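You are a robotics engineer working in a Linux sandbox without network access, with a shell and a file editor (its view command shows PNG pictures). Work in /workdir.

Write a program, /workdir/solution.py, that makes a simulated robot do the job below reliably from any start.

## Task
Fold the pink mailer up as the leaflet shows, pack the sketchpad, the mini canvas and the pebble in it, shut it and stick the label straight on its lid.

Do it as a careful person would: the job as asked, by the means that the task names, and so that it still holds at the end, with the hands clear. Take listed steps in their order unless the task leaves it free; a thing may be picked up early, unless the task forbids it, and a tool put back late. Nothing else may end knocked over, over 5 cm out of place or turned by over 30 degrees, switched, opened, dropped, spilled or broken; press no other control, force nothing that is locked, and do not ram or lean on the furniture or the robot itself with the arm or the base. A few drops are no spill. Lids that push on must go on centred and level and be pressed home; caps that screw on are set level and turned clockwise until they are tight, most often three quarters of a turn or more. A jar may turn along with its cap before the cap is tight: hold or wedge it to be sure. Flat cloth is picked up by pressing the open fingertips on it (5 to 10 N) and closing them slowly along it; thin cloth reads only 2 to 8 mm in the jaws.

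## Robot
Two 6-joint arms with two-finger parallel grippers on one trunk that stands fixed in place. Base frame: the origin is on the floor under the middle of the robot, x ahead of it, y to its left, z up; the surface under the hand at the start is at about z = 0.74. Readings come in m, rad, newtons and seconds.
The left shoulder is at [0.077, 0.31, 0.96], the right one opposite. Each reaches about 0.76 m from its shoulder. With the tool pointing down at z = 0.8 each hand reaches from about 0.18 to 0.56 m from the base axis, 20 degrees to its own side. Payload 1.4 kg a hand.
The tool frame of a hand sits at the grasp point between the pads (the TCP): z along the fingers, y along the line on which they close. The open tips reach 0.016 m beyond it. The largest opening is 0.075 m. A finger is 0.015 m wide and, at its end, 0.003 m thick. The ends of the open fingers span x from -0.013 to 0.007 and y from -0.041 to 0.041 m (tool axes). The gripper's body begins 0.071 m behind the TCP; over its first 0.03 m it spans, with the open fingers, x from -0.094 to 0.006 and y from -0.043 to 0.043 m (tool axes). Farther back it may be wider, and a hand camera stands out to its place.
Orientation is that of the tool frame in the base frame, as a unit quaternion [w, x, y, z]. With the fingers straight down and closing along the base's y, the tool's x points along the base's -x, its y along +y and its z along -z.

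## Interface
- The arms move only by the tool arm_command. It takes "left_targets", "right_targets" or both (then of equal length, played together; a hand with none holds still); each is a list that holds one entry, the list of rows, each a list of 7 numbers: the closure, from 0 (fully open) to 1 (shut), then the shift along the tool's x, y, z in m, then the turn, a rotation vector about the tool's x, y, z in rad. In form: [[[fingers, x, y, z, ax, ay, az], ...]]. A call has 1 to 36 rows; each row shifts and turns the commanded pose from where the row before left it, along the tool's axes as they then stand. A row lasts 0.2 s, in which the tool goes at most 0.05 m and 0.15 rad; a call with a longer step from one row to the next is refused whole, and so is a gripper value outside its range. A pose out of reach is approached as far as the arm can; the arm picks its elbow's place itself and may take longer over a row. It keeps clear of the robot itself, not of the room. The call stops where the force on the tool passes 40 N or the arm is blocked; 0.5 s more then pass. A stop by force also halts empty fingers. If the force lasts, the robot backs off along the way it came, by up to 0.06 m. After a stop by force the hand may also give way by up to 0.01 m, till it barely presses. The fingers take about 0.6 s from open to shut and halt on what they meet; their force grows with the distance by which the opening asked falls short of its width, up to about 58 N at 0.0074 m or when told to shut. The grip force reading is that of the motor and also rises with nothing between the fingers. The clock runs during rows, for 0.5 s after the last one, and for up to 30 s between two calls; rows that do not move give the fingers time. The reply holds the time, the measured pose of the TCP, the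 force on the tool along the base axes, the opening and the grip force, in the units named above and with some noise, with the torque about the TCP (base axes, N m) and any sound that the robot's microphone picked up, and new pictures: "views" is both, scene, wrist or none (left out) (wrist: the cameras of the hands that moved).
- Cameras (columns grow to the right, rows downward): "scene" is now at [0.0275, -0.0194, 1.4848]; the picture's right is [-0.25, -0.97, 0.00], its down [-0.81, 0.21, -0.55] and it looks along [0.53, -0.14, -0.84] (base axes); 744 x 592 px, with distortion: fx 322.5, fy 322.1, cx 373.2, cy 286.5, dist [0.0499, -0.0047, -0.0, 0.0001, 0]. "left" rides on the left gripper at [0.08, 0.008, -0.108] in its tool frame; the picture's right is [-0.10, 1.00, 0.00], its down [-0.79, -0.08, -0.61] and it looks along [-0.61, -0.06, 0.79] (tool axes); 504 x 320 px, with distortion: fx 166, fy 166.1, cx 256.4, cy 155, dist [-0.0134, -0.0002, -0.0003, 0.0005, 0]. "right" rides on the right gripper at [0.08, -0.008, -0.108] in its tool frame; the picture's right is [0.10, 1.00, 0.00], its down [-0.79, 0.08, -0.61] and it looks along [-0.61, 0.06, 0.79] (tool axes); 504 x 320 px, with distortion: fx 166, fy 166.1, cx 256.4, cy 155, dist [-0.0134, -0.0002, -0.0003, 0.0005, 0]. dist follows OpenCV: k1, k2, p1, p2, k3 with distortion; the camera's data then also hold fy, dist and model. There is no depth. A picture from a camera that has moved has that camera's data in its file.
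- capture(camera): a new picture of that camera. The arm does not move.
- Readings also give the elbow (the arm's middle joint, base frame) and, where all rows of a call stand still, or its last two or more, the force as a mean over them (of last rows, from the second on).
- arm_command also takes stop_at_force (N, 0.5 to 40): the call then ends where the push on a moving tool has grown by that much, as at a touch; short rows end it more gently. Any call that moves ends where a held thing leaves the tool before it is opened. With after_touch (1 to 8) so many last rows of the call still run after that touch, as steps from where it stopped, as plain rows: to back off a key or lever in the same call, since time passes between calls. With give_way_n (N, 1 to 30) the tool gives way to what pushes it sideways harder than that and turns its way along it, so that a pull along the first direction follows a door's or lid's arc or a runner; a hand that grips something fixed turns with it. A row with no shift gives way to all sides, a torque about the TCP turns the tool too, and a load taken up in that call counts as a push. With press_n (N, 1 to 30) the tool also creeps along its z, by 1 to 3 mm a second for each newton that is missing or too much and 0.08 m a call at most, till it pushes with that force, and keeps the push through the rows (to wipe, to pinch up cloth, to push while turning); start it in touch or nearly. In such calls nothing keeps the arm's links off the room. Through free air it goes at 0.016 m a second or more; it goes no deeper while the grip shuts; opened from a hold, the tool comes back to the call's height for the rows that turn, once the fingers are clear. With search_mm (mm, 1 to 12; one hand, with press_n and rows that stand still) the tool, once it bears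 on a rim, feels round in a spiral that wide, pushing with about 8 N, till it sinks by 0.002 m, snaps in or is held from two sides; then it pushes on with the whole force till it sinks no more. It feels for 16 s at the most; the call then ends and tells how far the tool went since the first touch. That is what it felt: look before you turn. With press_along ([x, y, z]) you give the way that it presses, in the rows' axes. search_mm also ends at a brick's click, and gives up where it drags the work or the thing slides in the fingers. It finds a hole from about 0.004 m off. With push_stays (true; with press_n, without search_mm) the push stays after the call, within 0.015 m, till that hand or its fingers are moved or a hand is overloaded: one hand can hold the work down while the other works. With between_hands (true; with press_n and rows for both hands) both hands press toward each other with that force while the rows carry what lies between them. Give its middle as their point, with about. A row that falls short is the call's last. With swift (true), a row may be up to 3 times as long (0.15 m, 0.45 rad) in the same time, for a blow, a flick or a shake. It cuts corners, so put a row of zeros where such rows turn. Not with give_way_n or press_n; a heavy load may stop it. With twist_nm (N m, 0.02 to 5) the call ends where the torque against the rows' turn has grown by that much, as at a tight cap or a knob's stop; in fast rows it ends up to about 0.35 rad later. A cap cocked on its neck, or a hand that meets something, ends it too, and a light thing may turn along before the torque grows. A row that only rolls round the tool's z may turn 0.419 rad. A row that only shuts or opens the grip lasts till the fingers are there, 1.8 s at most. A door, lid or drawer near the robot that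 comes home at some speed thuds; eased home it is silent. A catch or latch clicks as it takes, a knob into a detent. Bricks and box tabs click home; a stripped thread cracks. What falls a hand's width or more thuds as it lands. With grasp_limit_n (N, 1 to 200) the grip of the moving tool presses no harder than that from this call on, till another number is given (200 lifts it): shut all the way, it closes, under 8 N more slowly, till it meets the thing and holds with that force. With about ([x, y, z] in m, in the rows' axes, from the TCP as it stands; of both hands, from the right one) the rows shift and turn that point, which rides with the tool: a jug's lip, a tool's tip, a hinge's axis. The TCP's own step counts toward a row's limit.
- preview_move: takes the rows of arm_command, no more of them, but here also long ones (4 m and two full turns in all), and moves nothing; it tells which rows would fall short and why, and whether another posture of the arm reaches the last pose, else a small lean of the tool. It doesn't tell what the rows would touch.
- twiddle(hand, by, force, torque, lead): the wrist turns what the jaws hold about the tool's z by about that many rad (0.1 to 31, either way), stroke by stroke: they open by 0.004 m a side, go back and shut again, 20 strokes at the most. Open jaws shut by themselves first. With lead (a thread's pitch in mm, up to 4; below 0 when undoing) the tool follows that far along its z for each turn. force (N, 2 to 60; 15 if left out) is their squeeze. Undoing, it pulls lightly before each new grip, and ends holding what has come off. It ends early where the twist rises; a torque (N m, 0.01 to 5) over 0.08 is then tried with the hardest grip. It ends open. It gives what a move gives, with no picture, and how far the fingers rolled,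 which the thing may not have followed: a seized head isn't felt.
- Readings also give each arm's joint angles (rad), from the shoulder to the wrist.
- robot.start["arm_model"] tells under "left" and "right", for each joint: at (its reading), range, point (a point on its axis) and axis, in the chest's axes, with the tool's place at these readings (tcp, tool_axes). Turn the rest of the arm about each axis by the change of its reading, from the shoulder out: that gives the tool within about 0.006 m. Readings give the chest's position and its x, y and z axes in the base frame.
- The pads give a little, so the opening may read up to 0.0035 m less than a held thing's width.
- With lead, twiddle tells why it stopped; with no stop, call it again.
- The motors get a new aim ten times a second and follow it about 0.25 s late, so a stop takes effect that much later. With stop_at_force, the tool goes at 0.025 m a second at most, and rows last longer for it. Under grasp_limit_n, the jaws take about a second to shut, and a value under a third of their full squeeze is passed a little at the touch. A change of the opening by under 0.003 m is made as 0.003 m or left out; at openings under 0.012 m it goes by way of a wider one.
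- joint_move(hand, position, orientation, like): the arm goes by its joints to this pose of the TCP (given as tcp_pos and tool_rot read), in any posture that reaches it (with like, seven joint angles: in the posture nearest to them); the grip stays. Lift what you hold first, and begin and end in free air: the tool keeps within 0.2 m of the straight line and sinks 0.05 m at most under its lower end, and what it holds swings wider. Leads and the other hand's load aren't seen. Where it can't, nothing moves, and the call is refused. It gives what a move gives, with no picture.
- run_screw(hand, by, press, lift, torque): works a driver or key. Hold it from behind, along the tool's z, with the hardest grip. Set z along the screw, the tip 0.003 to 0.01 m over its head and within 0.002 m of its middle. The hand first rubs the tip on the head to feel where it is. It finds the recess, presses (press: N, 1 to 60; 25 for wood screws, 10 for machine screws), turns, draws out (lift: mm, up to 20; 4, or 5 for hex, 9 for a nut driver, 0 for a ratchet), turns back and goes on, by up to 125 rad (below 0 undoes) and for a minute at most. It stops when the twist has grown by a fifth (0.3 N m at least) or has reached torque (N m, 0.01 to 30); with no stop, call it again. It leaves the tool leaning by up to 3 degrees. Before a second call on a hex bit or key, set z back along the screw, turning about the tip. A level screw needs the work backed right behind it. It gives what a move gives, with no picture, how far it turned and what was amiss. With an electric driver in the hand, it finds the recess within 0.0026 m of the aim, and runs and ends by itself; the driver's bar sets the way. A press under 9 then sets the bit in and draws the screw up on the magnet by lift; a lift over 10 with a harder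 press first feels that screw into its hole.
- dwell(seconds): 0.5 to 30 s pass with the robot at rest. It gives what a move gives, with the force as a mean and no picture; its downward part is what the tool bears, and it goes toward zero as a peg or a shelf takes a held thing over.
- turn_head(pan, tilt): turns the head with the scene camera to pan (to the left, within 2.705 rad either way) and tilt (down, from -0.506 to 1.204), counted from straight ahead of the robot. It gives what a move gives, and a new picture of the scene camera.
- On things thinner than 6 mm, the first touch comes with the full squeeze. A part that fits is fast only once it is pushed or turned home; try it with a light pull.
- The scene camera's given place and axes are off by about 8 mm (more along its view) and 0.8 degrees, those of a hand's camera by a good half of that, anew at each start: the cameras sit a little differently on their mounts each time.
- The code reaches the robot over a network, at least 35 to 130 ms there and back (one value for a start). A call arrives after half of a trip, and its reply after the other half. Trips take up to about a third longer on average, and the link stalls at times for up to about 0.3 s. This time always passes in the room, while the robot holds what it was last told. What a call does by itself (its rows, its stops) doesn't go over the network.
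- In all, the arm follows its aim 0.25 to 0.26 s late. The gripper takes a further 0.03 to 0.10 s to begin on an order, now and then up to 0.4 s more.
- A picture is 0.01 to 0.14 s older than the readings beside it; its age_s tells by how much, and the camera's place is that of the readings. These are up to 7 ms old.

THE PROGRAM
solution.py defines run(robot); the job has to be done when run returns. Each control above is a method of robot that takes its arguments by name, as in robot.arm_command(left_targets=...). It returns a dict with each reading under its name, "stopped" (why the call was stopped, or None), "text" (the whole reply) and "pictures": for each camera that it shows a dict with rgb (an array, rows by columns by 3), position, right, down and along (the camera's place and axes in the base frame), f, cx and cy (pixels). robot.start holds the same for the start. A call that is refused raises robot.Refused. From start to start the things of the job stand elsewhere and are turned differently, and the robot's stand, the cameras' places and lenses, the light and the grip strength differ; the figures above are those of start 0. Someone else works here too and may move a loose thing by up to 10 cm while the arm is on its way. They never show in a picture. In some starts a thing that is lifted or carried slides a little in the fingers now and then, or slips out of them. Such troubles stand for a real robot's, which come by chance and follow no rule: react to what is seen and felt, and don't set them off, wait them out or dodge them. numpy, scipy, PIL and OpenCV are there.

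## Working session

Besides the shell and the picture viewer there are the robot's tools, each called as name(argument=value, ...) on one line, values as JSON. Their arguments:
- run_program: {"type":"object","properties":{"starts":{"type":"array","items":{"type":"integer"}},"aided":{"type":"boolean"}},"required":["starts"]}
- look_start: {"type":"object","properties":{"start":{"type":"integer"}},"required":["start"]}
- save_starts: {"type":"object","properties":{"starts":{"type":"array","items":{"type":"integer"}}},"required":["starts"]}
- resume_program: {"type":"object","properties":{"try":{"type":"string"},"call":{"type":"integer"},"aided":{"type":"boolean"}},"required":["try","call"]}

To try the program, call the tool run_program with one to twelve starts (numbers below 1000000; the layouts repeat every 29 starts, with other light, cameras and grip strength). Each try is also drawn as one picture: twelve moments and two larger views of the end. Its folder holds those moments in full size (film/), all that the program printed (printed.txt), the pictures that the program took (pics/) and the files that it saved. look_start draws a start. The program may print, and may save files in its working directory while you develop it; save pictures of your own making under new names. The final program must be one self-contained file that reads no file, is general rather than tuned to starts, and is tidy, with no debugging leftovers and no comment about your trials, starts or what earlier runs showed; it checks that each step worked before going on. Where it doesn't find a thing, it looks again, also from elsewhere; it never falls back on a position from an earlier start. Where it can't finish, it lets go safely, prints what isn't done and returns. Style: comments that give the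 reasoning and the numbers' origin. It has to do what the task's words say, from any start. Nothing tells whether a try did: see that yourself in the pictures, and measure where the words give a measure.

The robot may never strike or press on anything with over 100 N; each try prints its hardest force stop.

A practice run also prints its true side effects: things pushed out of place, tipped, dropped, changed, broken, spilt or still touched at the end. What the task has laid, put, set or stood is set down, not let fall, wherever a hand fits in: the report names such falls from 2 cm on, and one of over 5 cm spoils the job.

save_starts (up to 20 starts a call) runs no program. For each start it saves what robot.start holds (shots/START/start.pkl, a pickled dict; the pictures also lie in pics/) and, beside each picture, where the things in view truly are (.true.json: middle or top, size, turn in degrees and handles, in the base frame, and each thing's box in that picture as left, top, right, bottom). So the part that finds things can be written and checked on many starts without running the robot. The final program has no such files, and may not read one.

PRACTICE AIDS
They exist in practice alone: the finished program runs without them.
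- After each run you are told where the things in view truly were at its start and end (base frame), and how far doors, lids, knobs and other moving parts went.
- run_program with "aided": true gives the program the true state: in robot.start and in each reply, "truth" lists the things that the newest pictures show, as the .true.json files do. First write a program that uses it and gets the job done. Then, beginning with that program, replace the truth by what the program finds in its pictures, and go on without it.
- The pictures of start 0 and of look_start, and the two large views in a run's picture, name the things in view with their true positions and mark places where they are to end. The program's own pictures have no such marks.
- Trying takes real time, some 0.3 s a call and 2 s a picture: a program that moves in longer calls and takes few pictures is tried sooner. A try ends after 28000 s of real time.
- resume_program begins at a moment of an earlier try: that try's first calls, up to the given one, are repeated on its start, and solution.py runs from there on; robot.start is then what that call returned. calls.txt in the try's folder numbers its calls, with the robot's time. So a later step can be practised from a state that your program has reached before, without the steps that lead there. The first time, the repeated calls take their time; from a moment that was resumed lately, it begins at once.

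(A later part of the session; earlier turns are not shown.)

```bash
cd /workdir && cat src/motion.py
```

```text
# --------------------------------------------------------------------------------------------------------- waypoints

class Trouble(Exception):
    """A step can't be done, or hasn't gone as it should."""


OPEN = .075
HARD = 200                                   # the grasp limit that lifts the limit
TIP = np.array([.001, 0, .016])              # between the fingers' ends, in the tool's frame
FRONT = (0, -1, 0)


def downward(force):
    return 0, 0, -force


class Way:
    """A waypoint: the pose of the hand's point `at`, the opening asked of the jaws and the force wanted there."""

    def __init__(self, tip, at, grip, push=(0, 0, 0), speed=.2, turn=.65, wait=0):
        self.tip, self.at, self.grip, self.push = tip, np.asarray(at, float), grip, np.asarray(push, float)
        self.speed, self.turn, self.wait = speed, turn, wait

    @property
    def tcp(self):
        return self.tip @ pose(p=-self.at)


def way_to(tcp, grip, **pace):
    return Way(tcp @ pose(p=TIP), TIP, grip, **pace)


def way(frame, tip, camera, lean=(0, 0), finger=None, gap=OPEN, grip=None, push=(0, 0, 0), back=0, **pace):
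    """The waypoint for fingers that point down at tip, with everything given in the frame's axes.

    The camera is on the side that `camera` names and the hand leans by so many degrees towards X and Y. tip is the end
    of the finger on the side that `finger` names, or else the middle between the two, `back` up from their ends. The
    jaws are `gap` apart, though they may be told to go to `grip`.
    """
    R = rot([0, math.radians(lean[0]), 0]) @ rot([-math.radians(lean[1]), 0, 0]) @ axes(-UP, camera)
    side = 0 if finger is None else np.sign(R[:, 1] @ finger)
    return Way(frame @ pose(R, tip), TIP + [0, side * gap / 2, -back], gap if grip is None else grip,
               frame[:3, :3] @ np.asarray(push, float), **pace)


def pair(frame, a, b, camera, lean, share=0, grip=None, push=(0, 0, 0), **pace):
    """The waypoint with one fingertip at a and the other at b; the push acts at that share of the way from a to b."""
    a, b = np.asarray(a, float), np.asarray(b, float)
    gap, line = length(b - a), unit(b - a)
    z = cross(line, camera)
    R = axes(-np.sign(z[2]) * z, cross(z, line))
    R = R @ rot([0, -math.radians(np.dot(lean, unit(R[:2, 0]))), 0])
    return Way(frame @ pose(R, a + share * (b - a)), TIP + [0, (share - .5) * gap * np.sign(R[:, 1] @ line), 0],
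               gap if grip is None else grip, frame[:3, :3] @ np.asarray(push, float), **pace)


# ----------------------------------------------------------------------------------------------------------- one arm

# The joints are springs with friction: their stiffness (N m / rad) and how far (rad) each trails a slow command. A force
# is made by commanding as far beyond the touch as the springs need for it, which the noisy force reading can't upset.
STIFFNESS = np.array([80., 80., 80., 10., 10., 10.])
DEAD_BAND = np.array([.004, .011, .009, .005, .007, .006])

# The joints' readings are off by some degrees, most at the wrist. Pictures show that the hand's place is nevertheless read
# truly, to 1 mm, where it points down at this spot (for the left arm), so the error is reckoned from there.
HOME = np.array([.345, .3, .8])

# Balls that stand for the arm: three on the forearm, one on a motor that juts from the wrist, two on the wrist, and these
# in the tool's frame for the gripper, its camera and its fingers. Against the trunk's shelf they have radii of their own.
HAND_BALLS = np.array([[-.044, 0, -.125], [-.044, 0, -.085], [.08, 0, -.108], [-.022, 0, -.04], [-.003, 0, 0]])
RADII = np.array([.06, .05, .04, .034, .063, .047, .047, .05, .025, .03, .006])
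APART = RADII + [0, 0, 0, 0, -.006, .008, .012, .012, 0, 0, 0]      # the controller keeps the hands' bodies farther apart
SHELF, SHELF_RADII = np.array([[-1, -.461, 0], [.201, .461, .86]]), np.array([.063, .047, .047, .009, -.002, .018, -.01])
# The corners of the gripper's body and of the camera, which reach the table first when the hand leans.
CORNERS = np.array(list(itertools.product((-.094, .006), (-.043, .043), (-.071, -.101)))
                   + list(itertools.product((.06, .1), (-.025, .025), (-.09, -.125))))


def hand_gap(tcp, opening, points):
    """How far the nearest of the points is from the fingers, the gripper's body and the camera, or a little less.

    A finger is straight on the camera's side, slopes at 45 degrees on the other, and thickens outwards.
    """
    P = (points - tcp[:3, 3]) @ tcp[:3, :3]
    P = P[(P * P).sum(axis=1) < .25 ** 2]
    x, y, up = P[:, 0], abs(P[:, 1]), TIP[2] - P[:, 2]
    beyond = y - opening / 2
    finger = np.max([x - .0065, (-.004 - up - x) / 1.41, -up, up - .087, -beyond,
                     beyond - np.interp(up, (0, .02, .045), (.003, .006, .015))], axis=0)
    body = np.max([x - .006, -.094 - x, y - .045, .087 - up, up - .19], axis=0)
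    camera = np.max([-x, x - .1, y - .025, .106 - up, up - .141], axis=0)
    return np.min([finger, body, camera], initial=.1)


def ball_gap(centres, radii, points):
    return (np.sqrt(cdist(centres, points, 'sqeuclidean').min(axis=1, initial=1)) - radii).min()


def row_between(start, goal, grip):
    step = inv(start) @ goal
    return [float(np.clip(1 - grip / OPEN, 0, 1)), *step[:3, 3].tolist(), *rotvec(step[:3, :3]).tolist()]


class Arm:
    """One arm. Poses are where the hand really is, as far as pictures have shown; only `told` is in the motors' terms."""

    def __init__(self, side, start):
        self.side, self.s = side, 1 if side == 'right' else -1
        self.offsets, self.shift, self.rest = np.zeros(6), np.zeros(3), np.eye(4)
        self.home = joints(self.s, pose(axes(-UP, (-1, 0, 0)), HOME * [1, -self.s, 1]))
        self.read(start)
        self.rebase(self.opening)
        self.mount, self.mount_errors = inv(self.told) @ View(start['pictures'][side]).pose, []
        self.hold, self.let_go = None, None  # how it holds the mailer, and how to let go of it
        self.load, self.put_back = 0, None   # the radius of what it carries, and how to be rid of that

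    def read(self, reply):
        self.q = np.delete(reply[self.side + '_joint angles'], 2)
        self.opening = reply[self.side + '_opening']

    def pose_at(self, q):
        return pose(p=self.shift) @ linkage(self.s, q + self.offsets).tool @ self.rest

    def solve(self, tcp):
        return joints(self.s, pose(p=-self.shift) @ tcp @ inv(self.rest)) - self.offsets

    def sensitivity(self):
        """How the hand shifts and turns with each joint's offset."""
        here, home = (jacobian(links, links.tool[:3, 3]) for links in (linkage(self.s, q + self.offsets) for q in (self.q, self.home)))
        return np.vstack([here[:3] - home[:3], here[3:]])

    @property
    def tcp(self):
        return self.pose_at(self.q)

    @property
    def lag(self):
        """From the last waypoint to where its point of the hand has come to rest."""
        return apply(self.tcp, self.aim.at) - self.aim.tip[:3, 3]

    def rebase(self, grip):
        """Goes on from where the hand stands, as the controller does after a stop, give or take some millimetres."""
        self.told, self.grip, self.exact = linkage(self.s, self.q).tool, grip, False
        self.aim, self.q_aim, self.lead = way_to(self.tcp, grip), self.q, np.zeros(6)

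    def correct(self, change):
        """Takes in what a picture has told: six offsets of the joints, then a shift and a turn of the hand."""
        self.offsets, self.rest = self.offsets + change[:6], self.rest @ nudge(change[6:])
        self.shift = (linkage(self.s, self.home).tool - linkage(self.s, self.home + self.offsets).tool)[:3, 3]
        self.aim.tip = self.pose_at(self.q_aim) @ pose(p=self.aim.at)

    def balls(self, q):
        tool, (_, _, elbow, wrist, centre, _), hinges = linkage(self.s, q)
        return np.vstack([elbow, (2 * elbow + wrist) / 3, (elbow + 2 * wrist) / 3, centre - .058 * self.s * hinges[4], wrist, centre,
                          apply(tool, HAND_BALLS)])

    def give(self, q, at, push):
        """How far the joints yield when the hand's point `at` pushes with that force, and which share of it they can make.

        The controller may take the arm for blocked once its command is some 0.11 m or 0.32 rad ahead.
        """
        if not push.any():
            return 0, 1
        links = linkage(self.s, q + self.offsets)
        J = jacobian(links, apply(links.tool, at))
        change = push @ J[:3] / STIFFNESS
        share = 1 / max(1, length(J[:3] @ change) / .097, length(J[3:] @ change) / .275)
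        return share * change, share

    def plan(self, ways):
        """Cuts the waypoints up into rows. Returns these, as (opening, pose to tell), and the state after them."""
        rows, q, told, A, grip = [], self.q_aim, self.told, self.aim, self.aim.grip
        lead = np.clip(self.lead + 2 * (q - self.q), -DEAD_BAND, DEAD_BAND)
        for B in ways:
            count = max(min(steps(T, B.tip, .2 * B.speed, .2 * B.turn) for T in (A.tip, A.tcp @ pose(p=B.at))),
                        math.ceil(abs(B.grip - A.grip) / .03), math.ceil(length(B.push - A.push) / 8))
            # The touch may come late, and at over 0.045 m/s it would be a knock. So a push sets in slowly.
            touch = B.push.any() and not A.push.any()
            if touch:
                count = max(count, math.ceil(1 + length(B.push) / 4 + (B.tip - A.tip)[:3, 3] @ unit(B.push) / .009))
            for u in np.arange(1, count + 1) / count:
                at, before = A.at + u * (B.at - A.at), q
                q = self.solve(between(A.tip, B.tip, u) @ pose(p=-at))
                lead = np.clip(lead + 3 * (q - before), -DEAD_BAND, DEAD_BAND)
                beyond = q + lead + self.give(q, at, A.push + u ** (1 + .7 * touch) * (B.push - A.push))[0]
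                goal = linkage(self.s, np.clip(beyond, RANGES[:, 0] + .01, RANGES[:, 1] - .01)).tool
                # The jaws don't make changes of under 3 mm truly, so small ones are saved up.
                wanted = A.grip + u * (B.grip - A.grip)
                if u == 1 or min(abs(wanted - grip), abs(wanted - B.grip)) >= .004:
                    grip = wanted
                parts = steps(told, goal, .048, .145)
                rows += [(grip, between(told, goal, (k + 1) / parts)) for k in range(parts)]
                told = goal
            rows += rows[-1:] * B.wait
            A = B
        return rows, (A, q, lead)

    def row(self, grip, goal):
        row = row_between(self.told, goal, grip)
        self.grip, self.told = grip, goal
        return row

    def resume(self, rows):
        """The rest of a move that was stopped, led in from where the hand has been left."""
        (grip, goal), self.told, self.exact = rows[0], linkage(self.s, self.q).tool, False
        count = steps(self.told, goal, .03, .12)
        return [(grip, between(self.told, goal, (k + 1) / count)) for k in range(count)] + rows[1:]


# ----------------------------------------------------------------------------------------------------------- the rig

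class Rig:
    """The robot and what is known of its surroundings. It carries moves out or, while rehearsing, only weighs them."""

    def __init__(self, robot):
        self.robot, self.heard, self.labelled, self.failed = robot, '', False, collections.defaultdict(list)
        self.arms = self.left, self.right = Arm('left', robot.start), Arm('right', robot.start)
        self.box, self.desk = Mailer((.45, -.15, -90)), Desk()      # somewhere ahead, till it has been found
        self.doubt, self.head_error = np.diag(DOUBT ** 2), np.eye(4)
        self.rehearsing, self.ease, self.floor, self.slack, self.why = False, 1, 0, 0, ''

    def other(self, arm):
        return self.left if arm is self.right else self.right

    def call(self, control, **arguments):
        try:
            reply = getattr(self.robot, control)(**arguments)
        except self.robot.Refused as refusal:
            for arm in self.arms:
                arm.rebase(arm.grip)
            raise Trouble(f'refused: {refusal}') from None
        self.heard += ''.join(re.findall(r'heard:.*', reply['text']))
        for arm in self.arms:
            if arm.side + '_opening' in reply:
                arm.read(reply)
        return reply

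    # Rehearsing

    def need(self, room, least, plenty, why):
        """Notes how much room a rehearsed move has for something: an ease of 0 at the least, of 1 where it has plenty."""
        ease = (room - least) / (plenty - least) + self.slack
        if self.rehearsing and ease < self.ease:
            self.ease, self.why = ease, why
            if ease <= self.floor:
                raise Trouble('no room: ' + why)

    def ease_of(self, step, *arguments, floor=0):
        """Goes through a step without moving. Returns its least ease, or 0 as soon as that is no more than floor."""
        saved = [(part, dict(vars(part))) for part in (self, self.box, self.desk, *self.arms)]
        self.rehearsing, self.ease, self.floor = True, 1, floor
        try:
            step(self, *arguments)
            return self.ease
        except Trouble:
            return 0
        finally:
            why = self.why
            for part, state in saved:
                vars(part).update(state)
            self.why = why

    def choose(self, step, options, costs=None):
        """The arguments for which the step has most ease; a cost of 1 halves that. Without costs, earlier ones are cheaper."""
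        options = list(options)
        weights = .5 ** (np.linspace(0, 1, len(options)) if costs is None else np.asarray(costs))
        if self.failed[step.__name__]:
            weights = weights * [.4 ** self.failed[step.__name__].count(str(option)) for option in options]
        least, most = (self.floor, self.ease) if self.rehearsing else (0, 1)
        best, merit = None, 0
        for k in np.argsort(-weights, kind='stable'):
            if merit >= most * weights[k]:
                break
            ease = self.ease_of(step, *options[k], floor=max(least, merit / weights[k]))
            if ease > 0:
                best, merit = options[k], min(ease, most) * weights[k]
        if best is None and not (self.rehearsing or self.slack):
            # Rather than give up, it uses up the safety margins.
            self.slack = .35
            try:
                return self.choose(step, options, costs)
            finally:
                self.slack = 0
        if best is None:
            raise Trouble(f'no room to {step.__name__.replace("_", " ")}: {self.why}')
        trace_choice(self, step, best)  #dev
        return best

    def do(self, step, options, costs=None):
        """Carries a step out in the best of its ways. A way that fails, or comes to nothing, costs more the next time."""
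        best, result = self.choose(step, options, costs), False
        try:
            result = step(self, *best)
        finally:
            if result is False and not self.rehearsing:
                self.failed[step.__name__].append(str(best))

    def trunk_gap(self, balls):
        outside = np.maximum(0, np.maximum(SHELF[0] - balls[4:], balls[4:] - SHELF[1]))
        return (np.linalg.norm(outside, axis=1) - SHELF_RADII).min()

    def arms_gap(self, arm, balls):
        # The controller keeps the commanded poses apart too, and that of a hand that pushes lies well beyond it.
        other = self.other(arm)
        postures = [other.q_aim] + [other.q_aim + other.give(other.q_aim, other.aim.at, other.aim.push)[0]] * bool(other.aim.push.any())
        return min((cdist(balls, other.balls(q)) - APART[:, None] - APART).min() for q in postures)

    def weigh(self, arm, w):
        """Rehearses one waypoint. The hand's way round the card is part of each step; the forearm's is checked here."""
        tcp = w.tcp
        q = arm.solve(tcp)
        change, share = arm.give(q, w.at, w.push)
        beyond = q + change
        self.need(share, .48, .66, 'the push is too weak')
        # A nearly straight elbow and a wrist near its singular poses follow their commands badly.
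        stretch = (UPPER_ARM + FOREARM) * (1 - math.cos(max(0, min(q[2], beyond[2]) - STRAIGHT_ELBOW) / 2))
        self.need(stretch if stretch > .0015 else -1, .003, .025, 'out of reach')
        self.need(min((np.minimum(q, beyond) - RANGES[:, 0]).min(), (RANGES[:, 1] - np.maximum(q, beyond)).min()), .04, .16, 'a joint ends')
        self.need(min(q[4], math.pi - q[4]), .25, .4, 'the wrist is singular')
        balls = arm.balls(beyond)
        self.need(self.trunk_gap(balls), .008, .025, 'the trunk')
        self.need(self.arms_gap(arm, balls), .003, .022, 'the other arm')
        self.need(apply(tcp, CORNERS)[:, 2].min() - TABLE, .005, .013, 'the table')
        things, balls = self.desk.points, arm.balls(q + arm.offsets) + arm.shift
        gap = max(w.grip, 2 * abs(w.at[1]))
        self.need(min(hand_gap(tcp, gap, things), ball_gap(balls[:6], RADII[:6], things)), -.002, .018, 'other things')
        self.need(ball_gap(balls[1:5], RADII[1:5] - .015, self.box.points()), .003, .018, 'the mailer')
        arm.q_aim, arm.aim = q, w

    # Moving

    def crowded(self, arm, rows):
        """Whether the controller would halt these rows before the other arm; the balls tell that only to 2 cm."""
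        if length(self.other(arm).told[:3, 3] - rows[-1][1][:3, 3]) > .4:
            return False
        goals = [arm.told] + [goal for _, goal in rows[::-math.ceil(len(rows) / 36)][::-1]]
        targets = [row_between(a, b, arm.grip) for a, b in zip(goals, goals[1:])]
        return 'other arm' in self.call('preview_move', **{arm.side + '_targets': [targets]})['text']

    def dodged(self, arm, w):
        """The waypoint with the hand leaning 3 degrees away from the other arm, if it is near that."""
        balls, others = arm.balls(arm.solve(w.tcp)), self.other(arm).balls(self.other(arm).q_aim)
        gaps = cdist(balls, others) - APART[:, None] - APART
        i, j = np.unravel_index(gaps.argmin(), gaps.shape)
        turn = rot(.05 * (gaps[i, j] < .06) * unit(cross(balls[i] - w.tip[:3, 3], balls[i] - others[j])))
        return Way(pose(turn @ w.tip[:3, :3], w.tip[:3, 3]), w.at, w.grip, w.push, w.speed, w.turn, w.wait)

    def move(self, arm, *ways, squeeze=None):
        """Takes a hand through waypoints, in straight lines. squeeze is the grasp limit from now on."""
        if self.rehearsing:
            for w in ways:
                self.weigh(arm, w)
            return
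        rows, state = arm.plan(ways)
        for _ in range(4):
            if not self.crowded(arm, rows):
                break
            print('DODGE', self.robot.n)  #dev
            ways = [self.dodged(arm, w) for w in ways]
            rows, state = arm.plan(ways)
        queues, upsets = {arm: rows}, 0
        while queues:
            count = min(36, max(map(len, queues.values())))
            arguments = {'grasp_limit_n': squeeze} if squeeze and len(queues) == 1 else {}
            for a, rows in queues.items():
                arguments[a.side + '_targets'] = [[a.row(*row) for row in (rows + rows[-1:] * count)[:count]]]
            reply = self.call('arm_command', **arguments)
            upset = re.search(rf'row (\d+)(.*left the tool| .{self.other(arm).side} hand.: the force)', reply['stopped'] or '')
            if upset and not arm.load and upsets < 4:
                # Card that slides from between the pads ends a call as a lost grip does, and so does a jolt to the hand that
                # holds the box. Both hands then stop pushing.
                queues = {a: a.resume(queues.get(a, [])[int(upset[1]):] or [(a.grip, a.told)]) for a in self.arms}
                upsets += 1
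            elif reply['stopped'] or 'out of reach' in reply['text']:
                for a in self.arms if reply['stopped'] else queues:
                    a.rebase(a.grip)
                trace(self, arm, reply)  #dev
                raise Trouble(reply['stopped'] or 'out of reach')
            else:
                queues = {a: rows[count:] for a, rows in queues.items() if rows[count:]}
        arm.aim, arm.q_aim, arm.lead = state
        trace(self, arm, reply)  #dev

    def trimmed(self, arm, w):
        """The waypoint, moved against the error with which the hand has reached its last one."""
        if not self.rehearsing:
            w.tip[:3, 3] -= arm.lag
        return w

    def clasp(self, arm, opening, squeeze=HARD):
        """Moves the jaws alone; such a row lasts till they are there."""
        if not self.rehearsing:
            reply = self.call('arm_command', grasp_limit_n=squeeze, **{arm.side + '_targets': [[arm.row(opening, arm.told)]]})
            trace(self, arm, reply)  #dev
        arm.aim = Way(arm.aim.tip, arm.aim.at, opening, arm.aim.push)

    def free_room(self, arm, q, opening, points):
        """The least gap between the arm and anything at all, for moves through the air."""
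        tcp, balls = arm.pose_at(q), arm.balls(q)
        tip = apply(tcp, TIP)
        return min(hand_gap(tcp, opening, points), ball_gap(balls[:6], RADII[:6] - .01, points),
                   ball_gap([tip], arm.load, points) if arm.load else 1, self.trunk_gap(balls), self.arms_gap(arm, balls),
                   apply(tcp, CORNERS)[:, 2].min() - TABLE, tip[2] - opening / 2 * abs(tcp[2, 1]) - TABLE)

    def route(self, arm, goal, opening):
        """Joint angles that lead to the goal through the air: straight, or by way of higher poses at either end."""
        points = np.vstack([self.desk.points, self.box.points()])
        ends = [(arm.pose_at(q), self.free_room(arm, q, opening, points)) for q in (arm.q_aim, goal)]

        def sound(q):
            return (q > RANGES[:, 0] + .03).all() and (q < RANGES[:, 1] - .03).all() and .2 < q[4] < 2.95

        def above(q, tcp):
            shifts = [h * way_out for h in (.04, .09, .16) for way_out in (UP, -tcp[:3, 2])]
            return [tuple(p) for p in [q] + [arm.solve(pose(p=d) @ tcp) for d in shifts] if p is q or sound(p)]

        def line(a, b, step=.035):
            # Each joint counts with its lever to the farthest part of the hand.
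            return np.linspace(a, b, 2 + int(abs(np.subtract(b, a)) @ [.5, .5, .4, .25, .2, .1] / step))

        @functools.lru_cache(maxsize=None)
        def spare(a, b):
            # 3 cm are wanted, since the arm cuts corners, but near the ends no more than these have themselves.
            least = 1
            for q in line(a, b):
                p = arm.pose_at(q)[:3, 3]
                wanted = min(.03, *(gap + .3 * length(p - tcp[:3, 3]) for tcp, gap in ends)) - .004
                least = min(least, self.free_room(arm, q, opening, points) - wanted)
            return least

        # Between the two ends, the hand may also pass a pose that is drawn in and up.
        highs = [(), *((((arm.q_aim[0] + goal[0]) / 2, lift, 1.4, 1.2, 1.57, (arm.q_aim[5] + goal[5]) / 2),) for lift in (.3, 0))]
        routes = [(tuple(arm.q_aim), a, *high, b, tuple(goal))
                  for a in above(arm.q_aim, ends[0][0]) for b in above(goal, ends[1][0]) for high in highs]
        routes.sort(key=lambda route: sum(len(line(a, b)) for a, b in zip(route, route[1:]) if a != b))
        best, most = None, -np.inf
        for route in routes:
            least = 0
            for leg in sorted(zip(route, route[1:]), key=lambda leg: len(line(*leg))):
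                least = min(least, spare(*leg)) if least > most else least
            if least > most:
                best, most = route, least
            if most >= 0:
                break
        trace_route(self, arm, best, most)  #dev
        return [line(a, b, .06)[1:] for a, b in zip(best, best[1:]) if a != b]

    def travel(self, arm, w):
        if self.rehearsing:
            return self.weigh(arm, w)
        opening = arm.opening if arm.load else w.grip
        legs = self.route(arm, arm.solve(w.tcp), max(arm.opening, opening))
        ways = [way_to(arm.pose_at(q), arm.aim.grip if leg is legs[0] and len(legs) > 1 else w.grip, speed=.22, turn=.7)
                for leg in legs for q in leg]
        self.move(arm, *ways[:-1], Way(w.tip, w.at, w.grip, speed=.1, turn=.4), squeeze=None if arm.load else HARD)
        if not arm.exact:
            # Rows only add to the commanded pose. A joint move sets it outright, which settles what a stop left open.
            x, y, z, scalar = Rotation.from_matrix(arm.told[:3, :3]).as_quat()
            self.call('joint_move', hand=arm.side, position=arm.told[:3, 3].tolist(), orientation=[scalar, x, y, z],
                      like=np.insert(arm.q_aim, 2, 0).tolist())
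            arm.exact = True

    def park(self, arm):
        """Takes an arm aside, clear of the work and of the head camera's view."""
        w = way(np.eye(4), [.23, -arm.s * .49, .97], (-1, 0, 0), gap=OPEN, grip=arm.aim.grip)
        if length(arm.aim.tip[:3, 3] - w.tip[:3, 3]) > .03:
            if self.rehearsing:
                arm.q_aim, arm.aim = arm.solve(w.tcp), w
            else:
                self.travel(arm, w)

    def jump(self, arm, w):
        """Brings a hand to a waypoint through the air, after the other one has made way, unless that one is at work."""
        other = self.other(arm)
        self.release(arm)
        if not (other.let_go or other.load):
            self.park(other)
        self.travel(arm, w)

    def release(self, *arms):
        for arm in arms:
            let_go, arm.let_go, arm.hold = arm.let_go, None, None
            if let_go:
                let_go()
```

```bash
cd /workdir && cat src/fold.py
```

```text
# ------------------------------------------------------------------------------------------- creasing the flat blank
#
# Every crease springs back, so each flap is first bent well past the angle at which it is needed. Flat card offers
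# nothing to grip: a hand stands astride the crease, one fingertip pressing the panel beside it and the other on the
# table beyond the flap, closes till it holds the flap by its edge, and rolls over the first fingertip.

EAR_LENGTH, INNER_LENGTH = .0557, .062


def astride(G, s, X, Y, pitch):
    """Makes waypoints for a hand astride the crease at (s X, Y): the inner fingertip u beyond it, the hand leaning inwards.

    The push acts at the inner fingertip, or with share 0 between the two.
    """
    def W(u, lean, gap, up=0, force=0, share=1, **pace):
        # A leaning finger touches with a corner, which lifts the middle of its end.
        Z = CARD + .003 * sin(max(lean, 0)) + .008 * abs(sin(pitch)) * cos(lean) + up
        w = way(G.box.frame, [s * (X + u), Y, Z], FRONT, (-s * lean, pitch), (-s, 0, 0), gap, push=downward(force), **pace)
        across = np.array([0, (share - 1) * w.at[1], 0])
        w.tip, w.at = w.tip @ pose(p=across), w.at + across
        return w

    G.need(G.desk.margin(apply(G.box.frame, [s * (X + .07), Y, 0])), .008, .025, "the table's edge")
    return W


def unhand(G, arm, W, lean):
    G.move(arm, W(-.004, lean - 5, OPEN, force=10), W(-.004, 15, OPEN, force=4), W(-.009, 0, OPEN, .008))


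def first_stroke(G, arm, W, size, lean):
    """Lifts a flat flap. The jaws close by position, since friction at the pressed tips would stall a light grip."""
    u = (size - OPEN) / 2 - .001
    G.move(arm, W(u, -4, OPEN, .015), W(u, -4, OPEN, speed=.04), W(u, -4, OPEN, force=16, share=0),
           W(-.004, -4, size + .004, force=18, share=.4, grip=size - .001, speed=.03, wait=2), squeeze=HARD)
    G.move(arm, W(-.003, -3, size + .002, force=20, grip=0, wait=2), squeeze=10)
    held = size if G.rehearsing else arm.opening
    G.move(arm, W(-.003, 8, held, force=20, grip=0, turn=.25), W(-.003, lean, held - .004, force=15, grip=0, turn=.5))
    unhand(G, arm, W, lean)


def lift_flap(G, arm, s, pitch):
    """Bends an inner side wall up a little, so that a finger can get under the side flap later."""
    # Between ears that stand, the gripper's body only fits if the fingers are near the front.
    W = astride(G, s, .1631, -.035 * (max(G.box.angle[ear(t, s)] for t in WALL) > 30), pitch)
    G.jump(arm, W(-.007, 0, OPEN, .075, wait=1))
    look(G, arm, loose={('inner', s): 3})
    G.box.expect({('inner', s): 6}, {('inner', s): 18})
    first_stroke(G, arm, W, INNER_LENGTH, 47)
    G.move(arm, W(-.009, 0, OPEN, .075, wait=1))
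    check(G, arm, .006)


def raise_ear(G, arm, s, t, pitch):
    """Strokes an ear up till it slides between the pads, and then presses it down on its wall.

    Only that leaves it upright. An ear that leans out would come down on the side flap and press its set out.
    """
    name, W = ear(t, s), astride(G, s, .09, t * .085, pitch)

    def over(angle, force, share):
        # The inner fingertip stays on the wall beyond the ear's end, while the outer one pushes the ear 40 mm up.
        u, Z = polar(.04, angle) + polar(.002, angle - 90) + (.059, -CARD / 2)
        return W(-.059, math.degrees(math.atan2(Z, u)), math.hypot(u, Z), force=force, share=share, speed=.08, turn=.45)

    G.jump(arm, W(-.009, 0, OPEN, .075, wait=1))
    look(G, arm, loose={name: 5})
    start = G.box.angle[name]
    G.box.expect({name: 8}, {name: 88}, {name: 70}, {name: 45}, {name: 25})
    if start < 10:
        first_stroke(G, arm, W, EAR_LENGTH, 58)
    elif start < 62:
        G.move(arm, W(-.009, 0, OPEN, .012))
    for stroke in range(0 if start >= 62 else 1 if G.rehearsing else 4):
        G.move(arm, W(-.009, 0, OPEN, speed=.04), W(-.009, 0, OPEN, force=20),
               W(-.009, 0, .008 if stroke else .056, force=20, grip=0, speed=.03, wait=3), squeeze=9)
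        held = .045 if G.rehearsing else arm.opening
        G.move(arm, W(-.009, 0, held, force=20, grip=0), W(-.006 if held > .02 else -.01, 58, max(CARD, held - .006), force=16, grip=0, turn=.55))
        by_its_faces = arm.opening < .01
        unhand(G, arm, W, 58)
        if by_its_faces:
            break
    G.move(arm, W(-.045, 0, OPEN, .012), W(-.059, 8, OPEN, .008), W(-.059, 8, OPEN, speed=.04), W(-.059, 14, OPEN, force=12),
           *[over(angle, 14 + 5 * u, .5 * u) for u, angle in zip(np.linspace(0, 1, 6), np.linspace(92, 170, 6))], squeeze=HARD)
    G.say('flat', arm)  #dev
    G.move(arm, over(150, 12, .2), over(120, 10, 0), W(-.059, 22, OPEN, force=6), W(-.059, 12, OPEN), W(-.048, 0, OPEN, .02),
           W(-.045, 0, OPEN, .075, wait=1))
    check(G, arm, .008)


def flat_jobs(box):
    """What is left to do on the flat blank: (step, its arguments after the arm), the side flaps first."""
    if max(box.angle['front'], box.angle['back']) > 12:
        return []
    flaps = [(lift_flap, (s,)) for s in (1, -1) if box.angle['inner', s] < 11 and not hooked(box, s)]
    return flaps + [(raise_ear, (s, t)) for s in (1, -1) for t in (1, -1) if box.angle[ear(t, s)] < 79]


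def flat_job(G, step, where):
    G.do(step, [(arm, *where, pitch) for arm in G.arms[::-1] for pitch in PITCHES])


def crease_blank(G):
    """Does one of these jobs: where the blank lies, if there is room for it, or else after moving the blank."""
    jobs = flat_jobs(G.box)
    for job in jobs:
        if G.ease_of(flat_job, *job, floor=.6):
            return flat_job(G, *job)
    if max(G.box.angle[ear(t, s)] for t in WALL for s in WALL) > 55:
        return arrange(G, (.41, -.22, -90), lambda G: flat_job(G, *jobs[0]))
    G.do(flat_job, [job for job in jobs if job[0] is raise_ear])


# ------------------------------------------------------------------------------------------------------ the side flaps

def creased(box, s):
    return box.angle['top', s] + box.angle['inner', s] > 42


def hooked(box, s):
    return box.angle['outer', s] > 32 or creased(box, s)


def on_outer(outer, r=.0632, off=0):
    """The point r up an outer wall that is raised by so many degrees, and off it outwards, in the terms of at_side."""
    return [0, CARD / 2] + r * np.array([-cos(outer), sin(outer)]) - off * np.array([sin(outer), cos(outer)])


def hold_base(G, arm, X, Y, lean):
    def W(up, **pace):
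        return way(G.box.frame, [X, Y, .004 + up], FRONT, lean, gap=0, **pace)

    G.jump(arm, W(.09))
    G.move(arm, W(.012, speed=.1), W(0, speed=.04), W(0, push=downward(16)))
    arm.let_go = lambda: G.move(arm, W(.005), W(.09))


def hook_flap(G, arm, s, pitch):
    """Gets a finger under the side flap's lifted edge and swings the flap up past upright; it then rests at 44 degrees."""
    def W(u, Z, lean, **pace):
        return way(G.box.frame, [s * (.0931 + u), 0, Z + .008 * abs(sin(pitch))], FRONT, (s * lean, pitch), (s, 0, 0), .035, **pace)

    G.jump(arm, W(.15, .075, 40, wait=1))
    look(G, arm, loose={('inner', s): 4, ('outer', s): 3})
    G.box.expect({('outer', s): 7, ('inner', s): 4}, {('outer', s): 43}, {('outer', s): 22})
    arc = [W(*polar(.108, a) + (0, CARD / 2), 40 - a / 8, push=(-2 * s * sin(a), 0, 2 * cos(a)), speed=.1) for a in range(12, 109, 12)]
    G.move(arm, W(.15, .015, 40), W(.145, .008, 40, speed=.05), W(.11, .008, 40, speed=.06), *arc,
           W(.02, .115, 25, speed=.1), W(.06, .13, 30), W(.11, .14, 35, wait=1))
    check(G, arm)


def crease_top(G, arm, s, pitch, lean):
    """Breaks the crease at the top of an outer wall. It is the stiffer of the two there and would stay straight in the roll.

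    The jaws slide down over the inner wall and grip right up to that crease, so that a turn of the hand bends it alone.
    """
    W = at_side(G.box, s, -.03, pitch)

    def V(outer, slope, gap, out=0, force=0, **pace):
        middle, across = on_outer(outer) + out * np.array([-cos(slope), sin(slope)]), polar(gap / 2, 90 - slope)
        return W(middle + across, middle - across, force, share=.5, **pace)

    outer = G.box.angle['outer', s]
    G.jump(arm, V(outer, outer + 12, .045, .09, wait=1))
    look(G, arm, loose={('outer', s): 4, ('inner', s): 4})
    outer = G.box.angle['outer', s]
    G.box.expect({('outer', s): 8, ('top', s): 6, ('inner', s): 6}, {('outer', s): 20, ('top', s): 48, ('inner', s): 16},
                 {('outer', s): 10, ('top', s): 5, ('inner', s): 30})
    G.move(arm, V(outer, outer + 10, .045, .04), V(outer, outer + 8, .036, .012, speed=.08, wait=1))
    G.move(arm, G.trimmed(arm, V(outer, outer + 6, .036, -.001, speed=.04)))
    G.clasp(arm, 0, 30)
    G.move(arm, *[V(outer + u * (12 - outer), outer + 6 + u * (84 + lean - outer), CARD, -.001 * (1 - u), 5 * u, grip=0, turn=.5)
                  for u in (.25, .5, .75, 1)])
    G.say('bend', arm)  #dev
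    G.move(arm, V(24, 108, CARD, force=3, grip=0), V(24, 92, CARD, grip=0, turn=.5), V(24, 92, .035), V(24, 80, .04, .1, wait=1),
           squeeze=HARD)
    check(G, arm, .008)


def hook_left(G):
    G.do(hold_base, [(G.right, X, 0, (lean, pitch)) for X, lean in ((.04, 15), (.065, 30)) for pitch in PITCHES[:4]])
    G.do(hook_flap, [(G.left, -1, pitch) for pitch in PITCHES])
    G.release(G.right)


def crease_side(G, s, arms):
    G.do(crease_top, [(arm, s, pitch, lean) for arm in arms for lean in (32, 26) for pitch in (-8, -15, -22, -30)])


# ------------------------------------------------------------------------------------------- the front and back walls

def raise_wall(G, arm, s, t, first, last, keep):
    """Bends a wall up by its ear in strokes, in each of which the hand's pitch goes from first to last.

    With keep, the hand stays on the ear with the wall upright; else the wall is left resting at about 45 degrees.
    """
    box, name, W = G.box, WALL[t], functools.partial(on_ear, G.box, s, t)
    loose = {name: 6, ear(t, s): 6}

    def V(angle, *height_and_jaws, **pace):
        return W(angle, first - t * (angle - start), *height_and_jaws, **pace)

    G.jump(arm, W(box.angle[name], -5, .06, True, wait=1))
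    look(G, arm, loose=loose)
    G.move(arm, W(box.angle[name], first / 2, .035, True))
    for stroke in range(5):
        start = box.angle[name]
        bend = min(98, start + abs(last - first))
        # The card lags the hand by some 4 degrees, and the lid's weight takes 4 from where the back wall rests.
        rest = max(start, rest_after(bend - 4) - 4 * (t > 0))
        box.expect(loose, {name: rest})
        G.move(arm, V(start, 0, True, speed=.08), V(start, wait=1))
        confirm_grip(G, arm, 'the ear')
        final = keep and bend > 88
        if final:
            # The other hand has kept the blank from rocking between the strokes, and has to be gone before this one.
            G.release(G.other(arm))
            G.park(G.other(arm))
        G.move(arm, *[V(a, push=downward(6), turn=.5) for a in np.linspace(start, bend, 5)[1:]])
        G.say('stroke', arm)  #dev
        if final:
            G.need(bend, 85, 96, 'the strokes are too short')
            box.bend({name: bend - 6})
            arm.let_go = lambda: G.move(arm, V(bend - 4), V(bend - 4, 0, True), V(bend - 4, .05, True), W(90, -25, .1, True))
            return
        G.move(arm, *[V(a, push=downward(3)) for a in np.linspace(bend, rest + 2, 3)[1:]], V(rest), V(rest, 0, True))
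        box.bend({name: rest})
        if not keep and (rest > 40 or stroke == 3):
            G.need(rest, 25, 40, 'the strokes are too short')
            G.move(arm, V(rest, .03, True), W(rest, -5, .06, True, wait=1))
            return check(G, arm, .006)
        sight(G, arm, loose=loose)
    raise Trouble('the back wall does not come upright')


def rock_down(G, arm, first):
    """Brings a blank that has rocked back onto its lid down on its base again, and keeps it there by a back ear."""
    box = G.box
    start, end = box.angle['back'] - box.angle['base'], box.angle['back']

    def W(wall, *height_and_jaws, **pace):
        return on_ear(box, arm.s, 1, wall, first - (wall - start), *height_and_jaws, **pace)

    G.jump(arm, W(start, .07, True, wait=1))
    look(G, arm, .006, {'base': 4, 'back': 4, ear(1, arm.s): 6})
    G.move(arm, W(start, .035, True), W(start, 0, True, speed=.08), W(start, wait=1))
    confirm_grip(G, arm, 'the ear')
    G.move(arm, *[W(wall, push=downward(6), turn=.5) for wall in np.linspace(start, end + 4, 4)[1:]])
    box.bend({'base': 0})
    arm.let_go = lambda: G.move(arm, W(end), W(end, 0, True), W(end, .05, True))


def hold_ear(G, arm, s, pitch):
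    """Takes the upright back wall over by its other ear."""
    def W(wall, *height_and_jaws, inwards=0, **pace):
        w = on_ear(G.box, s, 1, wall, pitch + 90 - wall, *height_and_jaws, **pace)
        w.tip[:3, 3] -= s * inwards * G.box.frame[:3, 0]
        return w

    # A side flap that has been rolled in vain hangs over the ears, and the outer finger pushes it aside from within.
    overhang = G.box.angle['outer', s] > 38
    G.jump(arm, W(90, .07 + .025 * overhang, True, inwards=.045 * overhang, wait=1))
    # An ear that leans out may have pressed the side flap down.
    look(G, arm, .006, {'front': 3, 'back': 4, ear(1, s): 5, ('outer', s): 5, 'lid': 3}, [{}, {('outer', s): 5}])
    wall = G.box.angle['back']
    G.move(arm, W(wall, .034, True, inwards=.045 * overhang), W(wall, .034, True, speed=.06), W(wall, 0, True, speed=.08), W(wall, wait=1))
    confirm_grip(G, arm, 'the ear')
    G.move(arm, W(95, push=downward(10)))
    G.box.bend({'back': 89, ('outer', s): min(G.box.angle['outer', s], 28)})
    arm.let_go = lambda: G.move(arm, W(91), W(91, 0, True), W(91, .09, True))


def capture(G, arm, s, tilt):
    """Holds both walls upright with one hand, its fingertips on the top edges of the two ears of one side.

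    One fingertip presses squarely on the front ear's edge, which lets it drag the front wall up to its stop. The other one
    then lands on the back ear. An ear's edge is level for 32 mm from its wall, and each tip keeps to the middle of that.
    """
    box, gap = G.box, OPEN - .004

    def edge(t, wall):
        out = .022 * cos(box.angle[ear(t, s)]) * np.interp(wall, (70, 92), (1, .4))
        return np.r_[s * (.0905 + out), on_wall(t, wall, .022, .061)]

    def W(a, b, wall=92, **pace):
        # The hand leans away from the other one at first, but not at the end, where its wrist would ride up on the lid.
        return pair(box.frame, a, b, (s, 0, 0), (s * np.interp(wall, (45, 80), (12, tilt)), 0), **pace)

    def V(wall, off=0, force=0, up=0, **pace):
        normal, along = np.r_[0, polar(1, 180 - wall)], np.r_[0, polar(1, 90 - wall)]
        p = edge(-1, wall) + off * normal + up * UP
        return W(p, p + np.r_[0, polar(gap, 6)], wall, push=.04 * max(0, wall - start) * along - force * normal, **pace)

    start = box.angle['front']
    G.jump(arm, V(start, .012, up=.03, wait=1))
    look(G, arm, loose={'front': 4, 'back': 3, ear(-1, s): 4, ear(1, s): 4, ('outer', -s): 6})
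    start = box.angle['front']
    G.move(arm, V(start, .012, speed=.08, wait=1))
    G.move(arm, G.trimmed(arm, V(start, speed=.04)), V(start + 3, force=4, speed=.03), V(start + 15, force=8, speed=.05),
           *[V(wall, force=9, speed=.06) for wall in np.linspace(start + 15, 94, 4)[1:]])
    G.say('one', arm)  #dev
    # A finger that has missed the edge sinks by as much as it was to push, or is held back by the wall.
    if not G.rehearsing and (arm.lag[2] < -.006 or length(arm.lag) > .016) and not FAKE:
        raise Trouble('the finger has slipped off the front ear')
    a, across = edge(-1, 92), np.array([0, 1, 0])
    G.move(arm, W(a, a + gap * across, share=.2, push=(0, 2, -14), turn=.3), W(a, a + gap * across, share=.5, push=(0, 1, -20), wait=1),
           # At its stop the front wall leans in by 2 degrees, and would catch the inner wall on its top edge.
           W(a - .004 * across, a + gap * across, share=.5, push=downward(20), wait=1))
    G.say('two', arm)  #dev
    box.bend({'front': 89, 'back': 90})
    box.expect({}, {}, {('outer', -s): 42}, {'back': 46}, {'front': 45})
    arm.let_go = lambda: withdraw(G, arm, OPEN, .08)


def roll_side(G, arm, s, pitch, lean, low_lean):
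    """Raises an outer wall, rolls the inner one over the ears, and pushes it down till its tabs click into the base."""
    box, W = G.box, at_side(G.box, s, -.015, pitch)
    flap = ('outer', s), ('top', s), ('inner', s)

    def inner_tip(p, gap, lean, *push, **pace):
        return W(p, p - polar(gap, lean), *push, **pace)

    def outer_tip(q, gap, lean, *push, **pace):
        return W(q + polar(gap, lean), q, *push, **pace)

    def under(outer, off=0, force=0, **pace):
        # While the wall is flatter than the fingers, their side lifts its upper edge; later their tips push on its face.
        tilt = np.interp(outer, (30, 100), (low_lean, 25))
        normal, reach = min(tilt, 90 - outer), np.interp(outer, (40, 80), (low_lean / 1800, .014))
        inwards, Z = on_outer(outer) + polar(reach, normal - 90) - polar(np.interp(outer, (40, 60), (.008, .004)) + off, normal)
        return inner_tip((inwards, max(Z, .006)), .001, tilt, force, outer - 90, grip=0, **pace)

    def across(Z, gap, force=0, lean=0, inwards=.0034, **pace):
        return outer_tip((inwards, Z) - polar(gap / 2, lean), gap, lean, force, share=.5, **pace)

    def on_ridge(Z, force=0, **pace):
        return across(Z, .003, force, 0 if s in box.locked else 6, .0075, **pace)

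    def level():
        return .016 if G.rehearsing else apply(arm.tcp, TIP)[2] - TABLE

    def hear_click():
        if 'click' in G.heard and s not in box.locked:
            box.locked = (*box.locked, s)
            box.bend({**dict.fromkeys((*flap, ear(-1, s), ear(1, s)), 90), 'front': 88, 'back': 88, 'lid': 0})
            box.expect({'front': 3, 'back': 3, 'lid': 3})
            G.release(G.other(arm))
            G.park(G.other(arm))

    G.heard = ''
    G.jump(arm, inner_tip((-.08, .085), .04, lean - 6, wait=1))
    look(G, arm, .004, {'front': 5, 'back': 7, 'lid': 2, flap[0]: 6, flap[1]: 4, flap[2]: 6}, box.guesses)
    if min(box.angle['front'], box.angle['back']) < 72:
        raise Trouble('the walls have fallen back')
    box.expect(dict.fromkeys(flap, 8), *[dict(zip(flap, angles)) for angles in ((49, 55, 58), (49, 56, 34), (90, 73, 106), (45, 50, 15))])
    start = box.angle[flap[0]]
    if start < 38:
        # The shut fingers lift the outer wall from below and bend it past upright, so that it comes to rest half up.
        G.move(arm, inner_tip((-.078, .045), .001, low_lean), under(start, .014, speed=.08), under(start, .004, speed=.04),
               *[under(outer, force=3, speed=.08) for outer in np.linspace(start, 102, 6)[1:]],
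               under(70), under(45, .002), inner_tip((-.06, .05), .001, low_lean))
    if rolled(box.angle, s):
        G.move(arm, across(.095, .034, lean=10), across(.05, .034, lean=3), across(.018, .034, lean=3, speed=.08, wait=1))
    else:
        # One finger pushes the outer wall up and the other one the inner wall over; the hand turns upright and goes down.
        G.move(arm, inner_tip((-.043, .075), .044, lean - 2, wait=1), *[
            outer_tip(on_outer(outer, r, off), gap, tilt, *push, speed=.08) for outer, r, off, gap, tilt, *push in (
                (50, .056, .006, .044, lean - 2, 2, 20), (70, .052, .002, .044, 38, 4, 10), (90, .05, .0015, .038, 35, 5, 20),
                (90, .044, .002, .036, 14, 4, 60), (90, .03, .002, .036, 3, 5, 90))],
               outer_tip((-.002, .017), .034, 4, 5, speed=.06, wait=2))
    # The tabs rub over the base on their way to the slots. They only get there if the jaws shut low down and don't push.
    Z = level()
    G.move(arm, outer_tip((-.002, Z), .034, 3))
    if Z < .045:
        G.move(arm, across(Z - .002, SIDE_WALL, grip=0, wait=3), squeeze=HARD)
    G.say('shut', arm)  #dev
    upright = G.rehearsing or .005 < arm.opening < .0115 or FAKE
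    for squeeze in (10, 6):
        if upright and 'click' not in G.heard:
            # Jaws that are eased slide down, and their friction takes the inner wall along.
            Z = level()
            G.move(arm, across(Z, SIDE_WALL, grip=0), across(Z - .005, SIDE_WALL, 20, grip=0, wait=2), squeeze=squeeze)
    Z = level()
    G.move(arm, across(Z, SIDE_WALL, grip=arm.grip), across(Z, .022, wait=1))
    hear_click()
    G.move(arm, across(max(Z, .045), .022), across(.083, .022, lean=10), squeeze=HARD)
    if upright:
        # The tabs catch with the wall's top still 7 degrees short of level, and 20 N on it take them the rest of the way.
        G.move(arm, on_ridge(.078, wait=1))
        G.move(arm, G.trimmed(arm, on_ridge(.069, speed=.04)), on_ridge(.067, 20, wait=2), on_ridge(.07), on_ridge(.09))
        G.heard += 'click' * (G.rehearsing or FAKE)
        hear_click()
    G.move(arm, outer_tip((-.025, .115), .04, 10, share=.5, wait=1))
    if sight(G, arm, .006, box.loose, box.guesses):
        box.expect({})


EAR_PITCHES = (-33, -38, -43, -27)
ROLL_LEANS = (44, 44), (36, 36), (36, 16)   # the last is for where the feeder stands close beside the flap


def raise_front(G):
    G.do(raise_wall, [(G.right, 1, -1, first, last, False) for first, last in ((-35, 25), (-30, 25), (-25, 25), (-20, 25), (-25, 18))])


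def roll_left(G):
    G.do(roll_side, [(G.left, -1, pitch, *leans) for leans in ROLL_LEANS for pitch in (-25, -19, -31)])


def raise_back(G):
    if G.box.angle['base'] > 6:
        G.do(rock_down, [(G.right, first) for first in (15, 5, 25)])
    G.do(hold_base, [(G.left, -.015, -.042, (-13, pitch)) for pitch in (-27, -33)])
    G.do(raise_wall, [(G.right, 1, 1, first, last, True) for first, last in ((25, -42), (25, -34), (18, -42), (32, -28))])


def close_left(G):
    """The walls only stay up once a side is locked, so the right hand keeps them up while the left one rolls its side."""
    G.do(hold_ear, [(G.left, -1, pitch) for pitch in EAR_PITCHES])
    G.do(capture, [(G.right, 1, tilt) for tilt in (3, 6)])
    for _ in range(4):
        roll_left(G)
        if G.box.locked:
            return
    raise Trouble('the left side has not clicked')


def lock_left(G):
    """With its lid upright the blank fits where it didn't, so where room is scarce it is slid on by the raised back wall."""
    def close_at(G, place):
        G.box.place = place
        G.box.bend({'back': 90, 'base': 0})
        weigh_place(G, G.box.frame)
        G.move(G.right, on_ear(G.box, 1, 1, 94, -38))
        G.right.let_go = lambda: None
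        close_left(G)

    def raise_and_close(G):
        raise_back(G)
        for _ in range(3):
            if remoteness(best, G.box.place) < .2 or G.ease_of(close_left, floor=enough + G.slack):
                break
            # The ear's crease is upright now, so the blank swings about it and may lag by 15 degrees.
            G.need(.2, 0, 1, 'the blank follows badly')
            slide(G, G.right, best)
            press(G, G.right, 6)
            look(G, G.right, .012, {'back': 3, ear(1, 1): 10, ('outer', 1): 4, ('outer', -1): 4})
        close_left(G)

    best = best_place(G, (.39, -.12, -130), close_at)
    enough = min(.1, G.ease_of(close_at, best) / 2)
    arrange(G, best, raise_and_close)


def lock_right(G):
    if not hooked(G.box, 1):
        G.do(hook_flap, [(G.right, 1, pitch) for pitch in (-16, -8, -24, 0)])
    if hooked(G.box, 1) and not creased(G.box, 1):
        crease_side(G, 1, [G.right])
    if creased(G.box, 1):
        G.do(roll_side, [(G.right, 1, pitch, *leans) for leans in ROLL_LEANS for pitch in (-22, -30, -15)])
```

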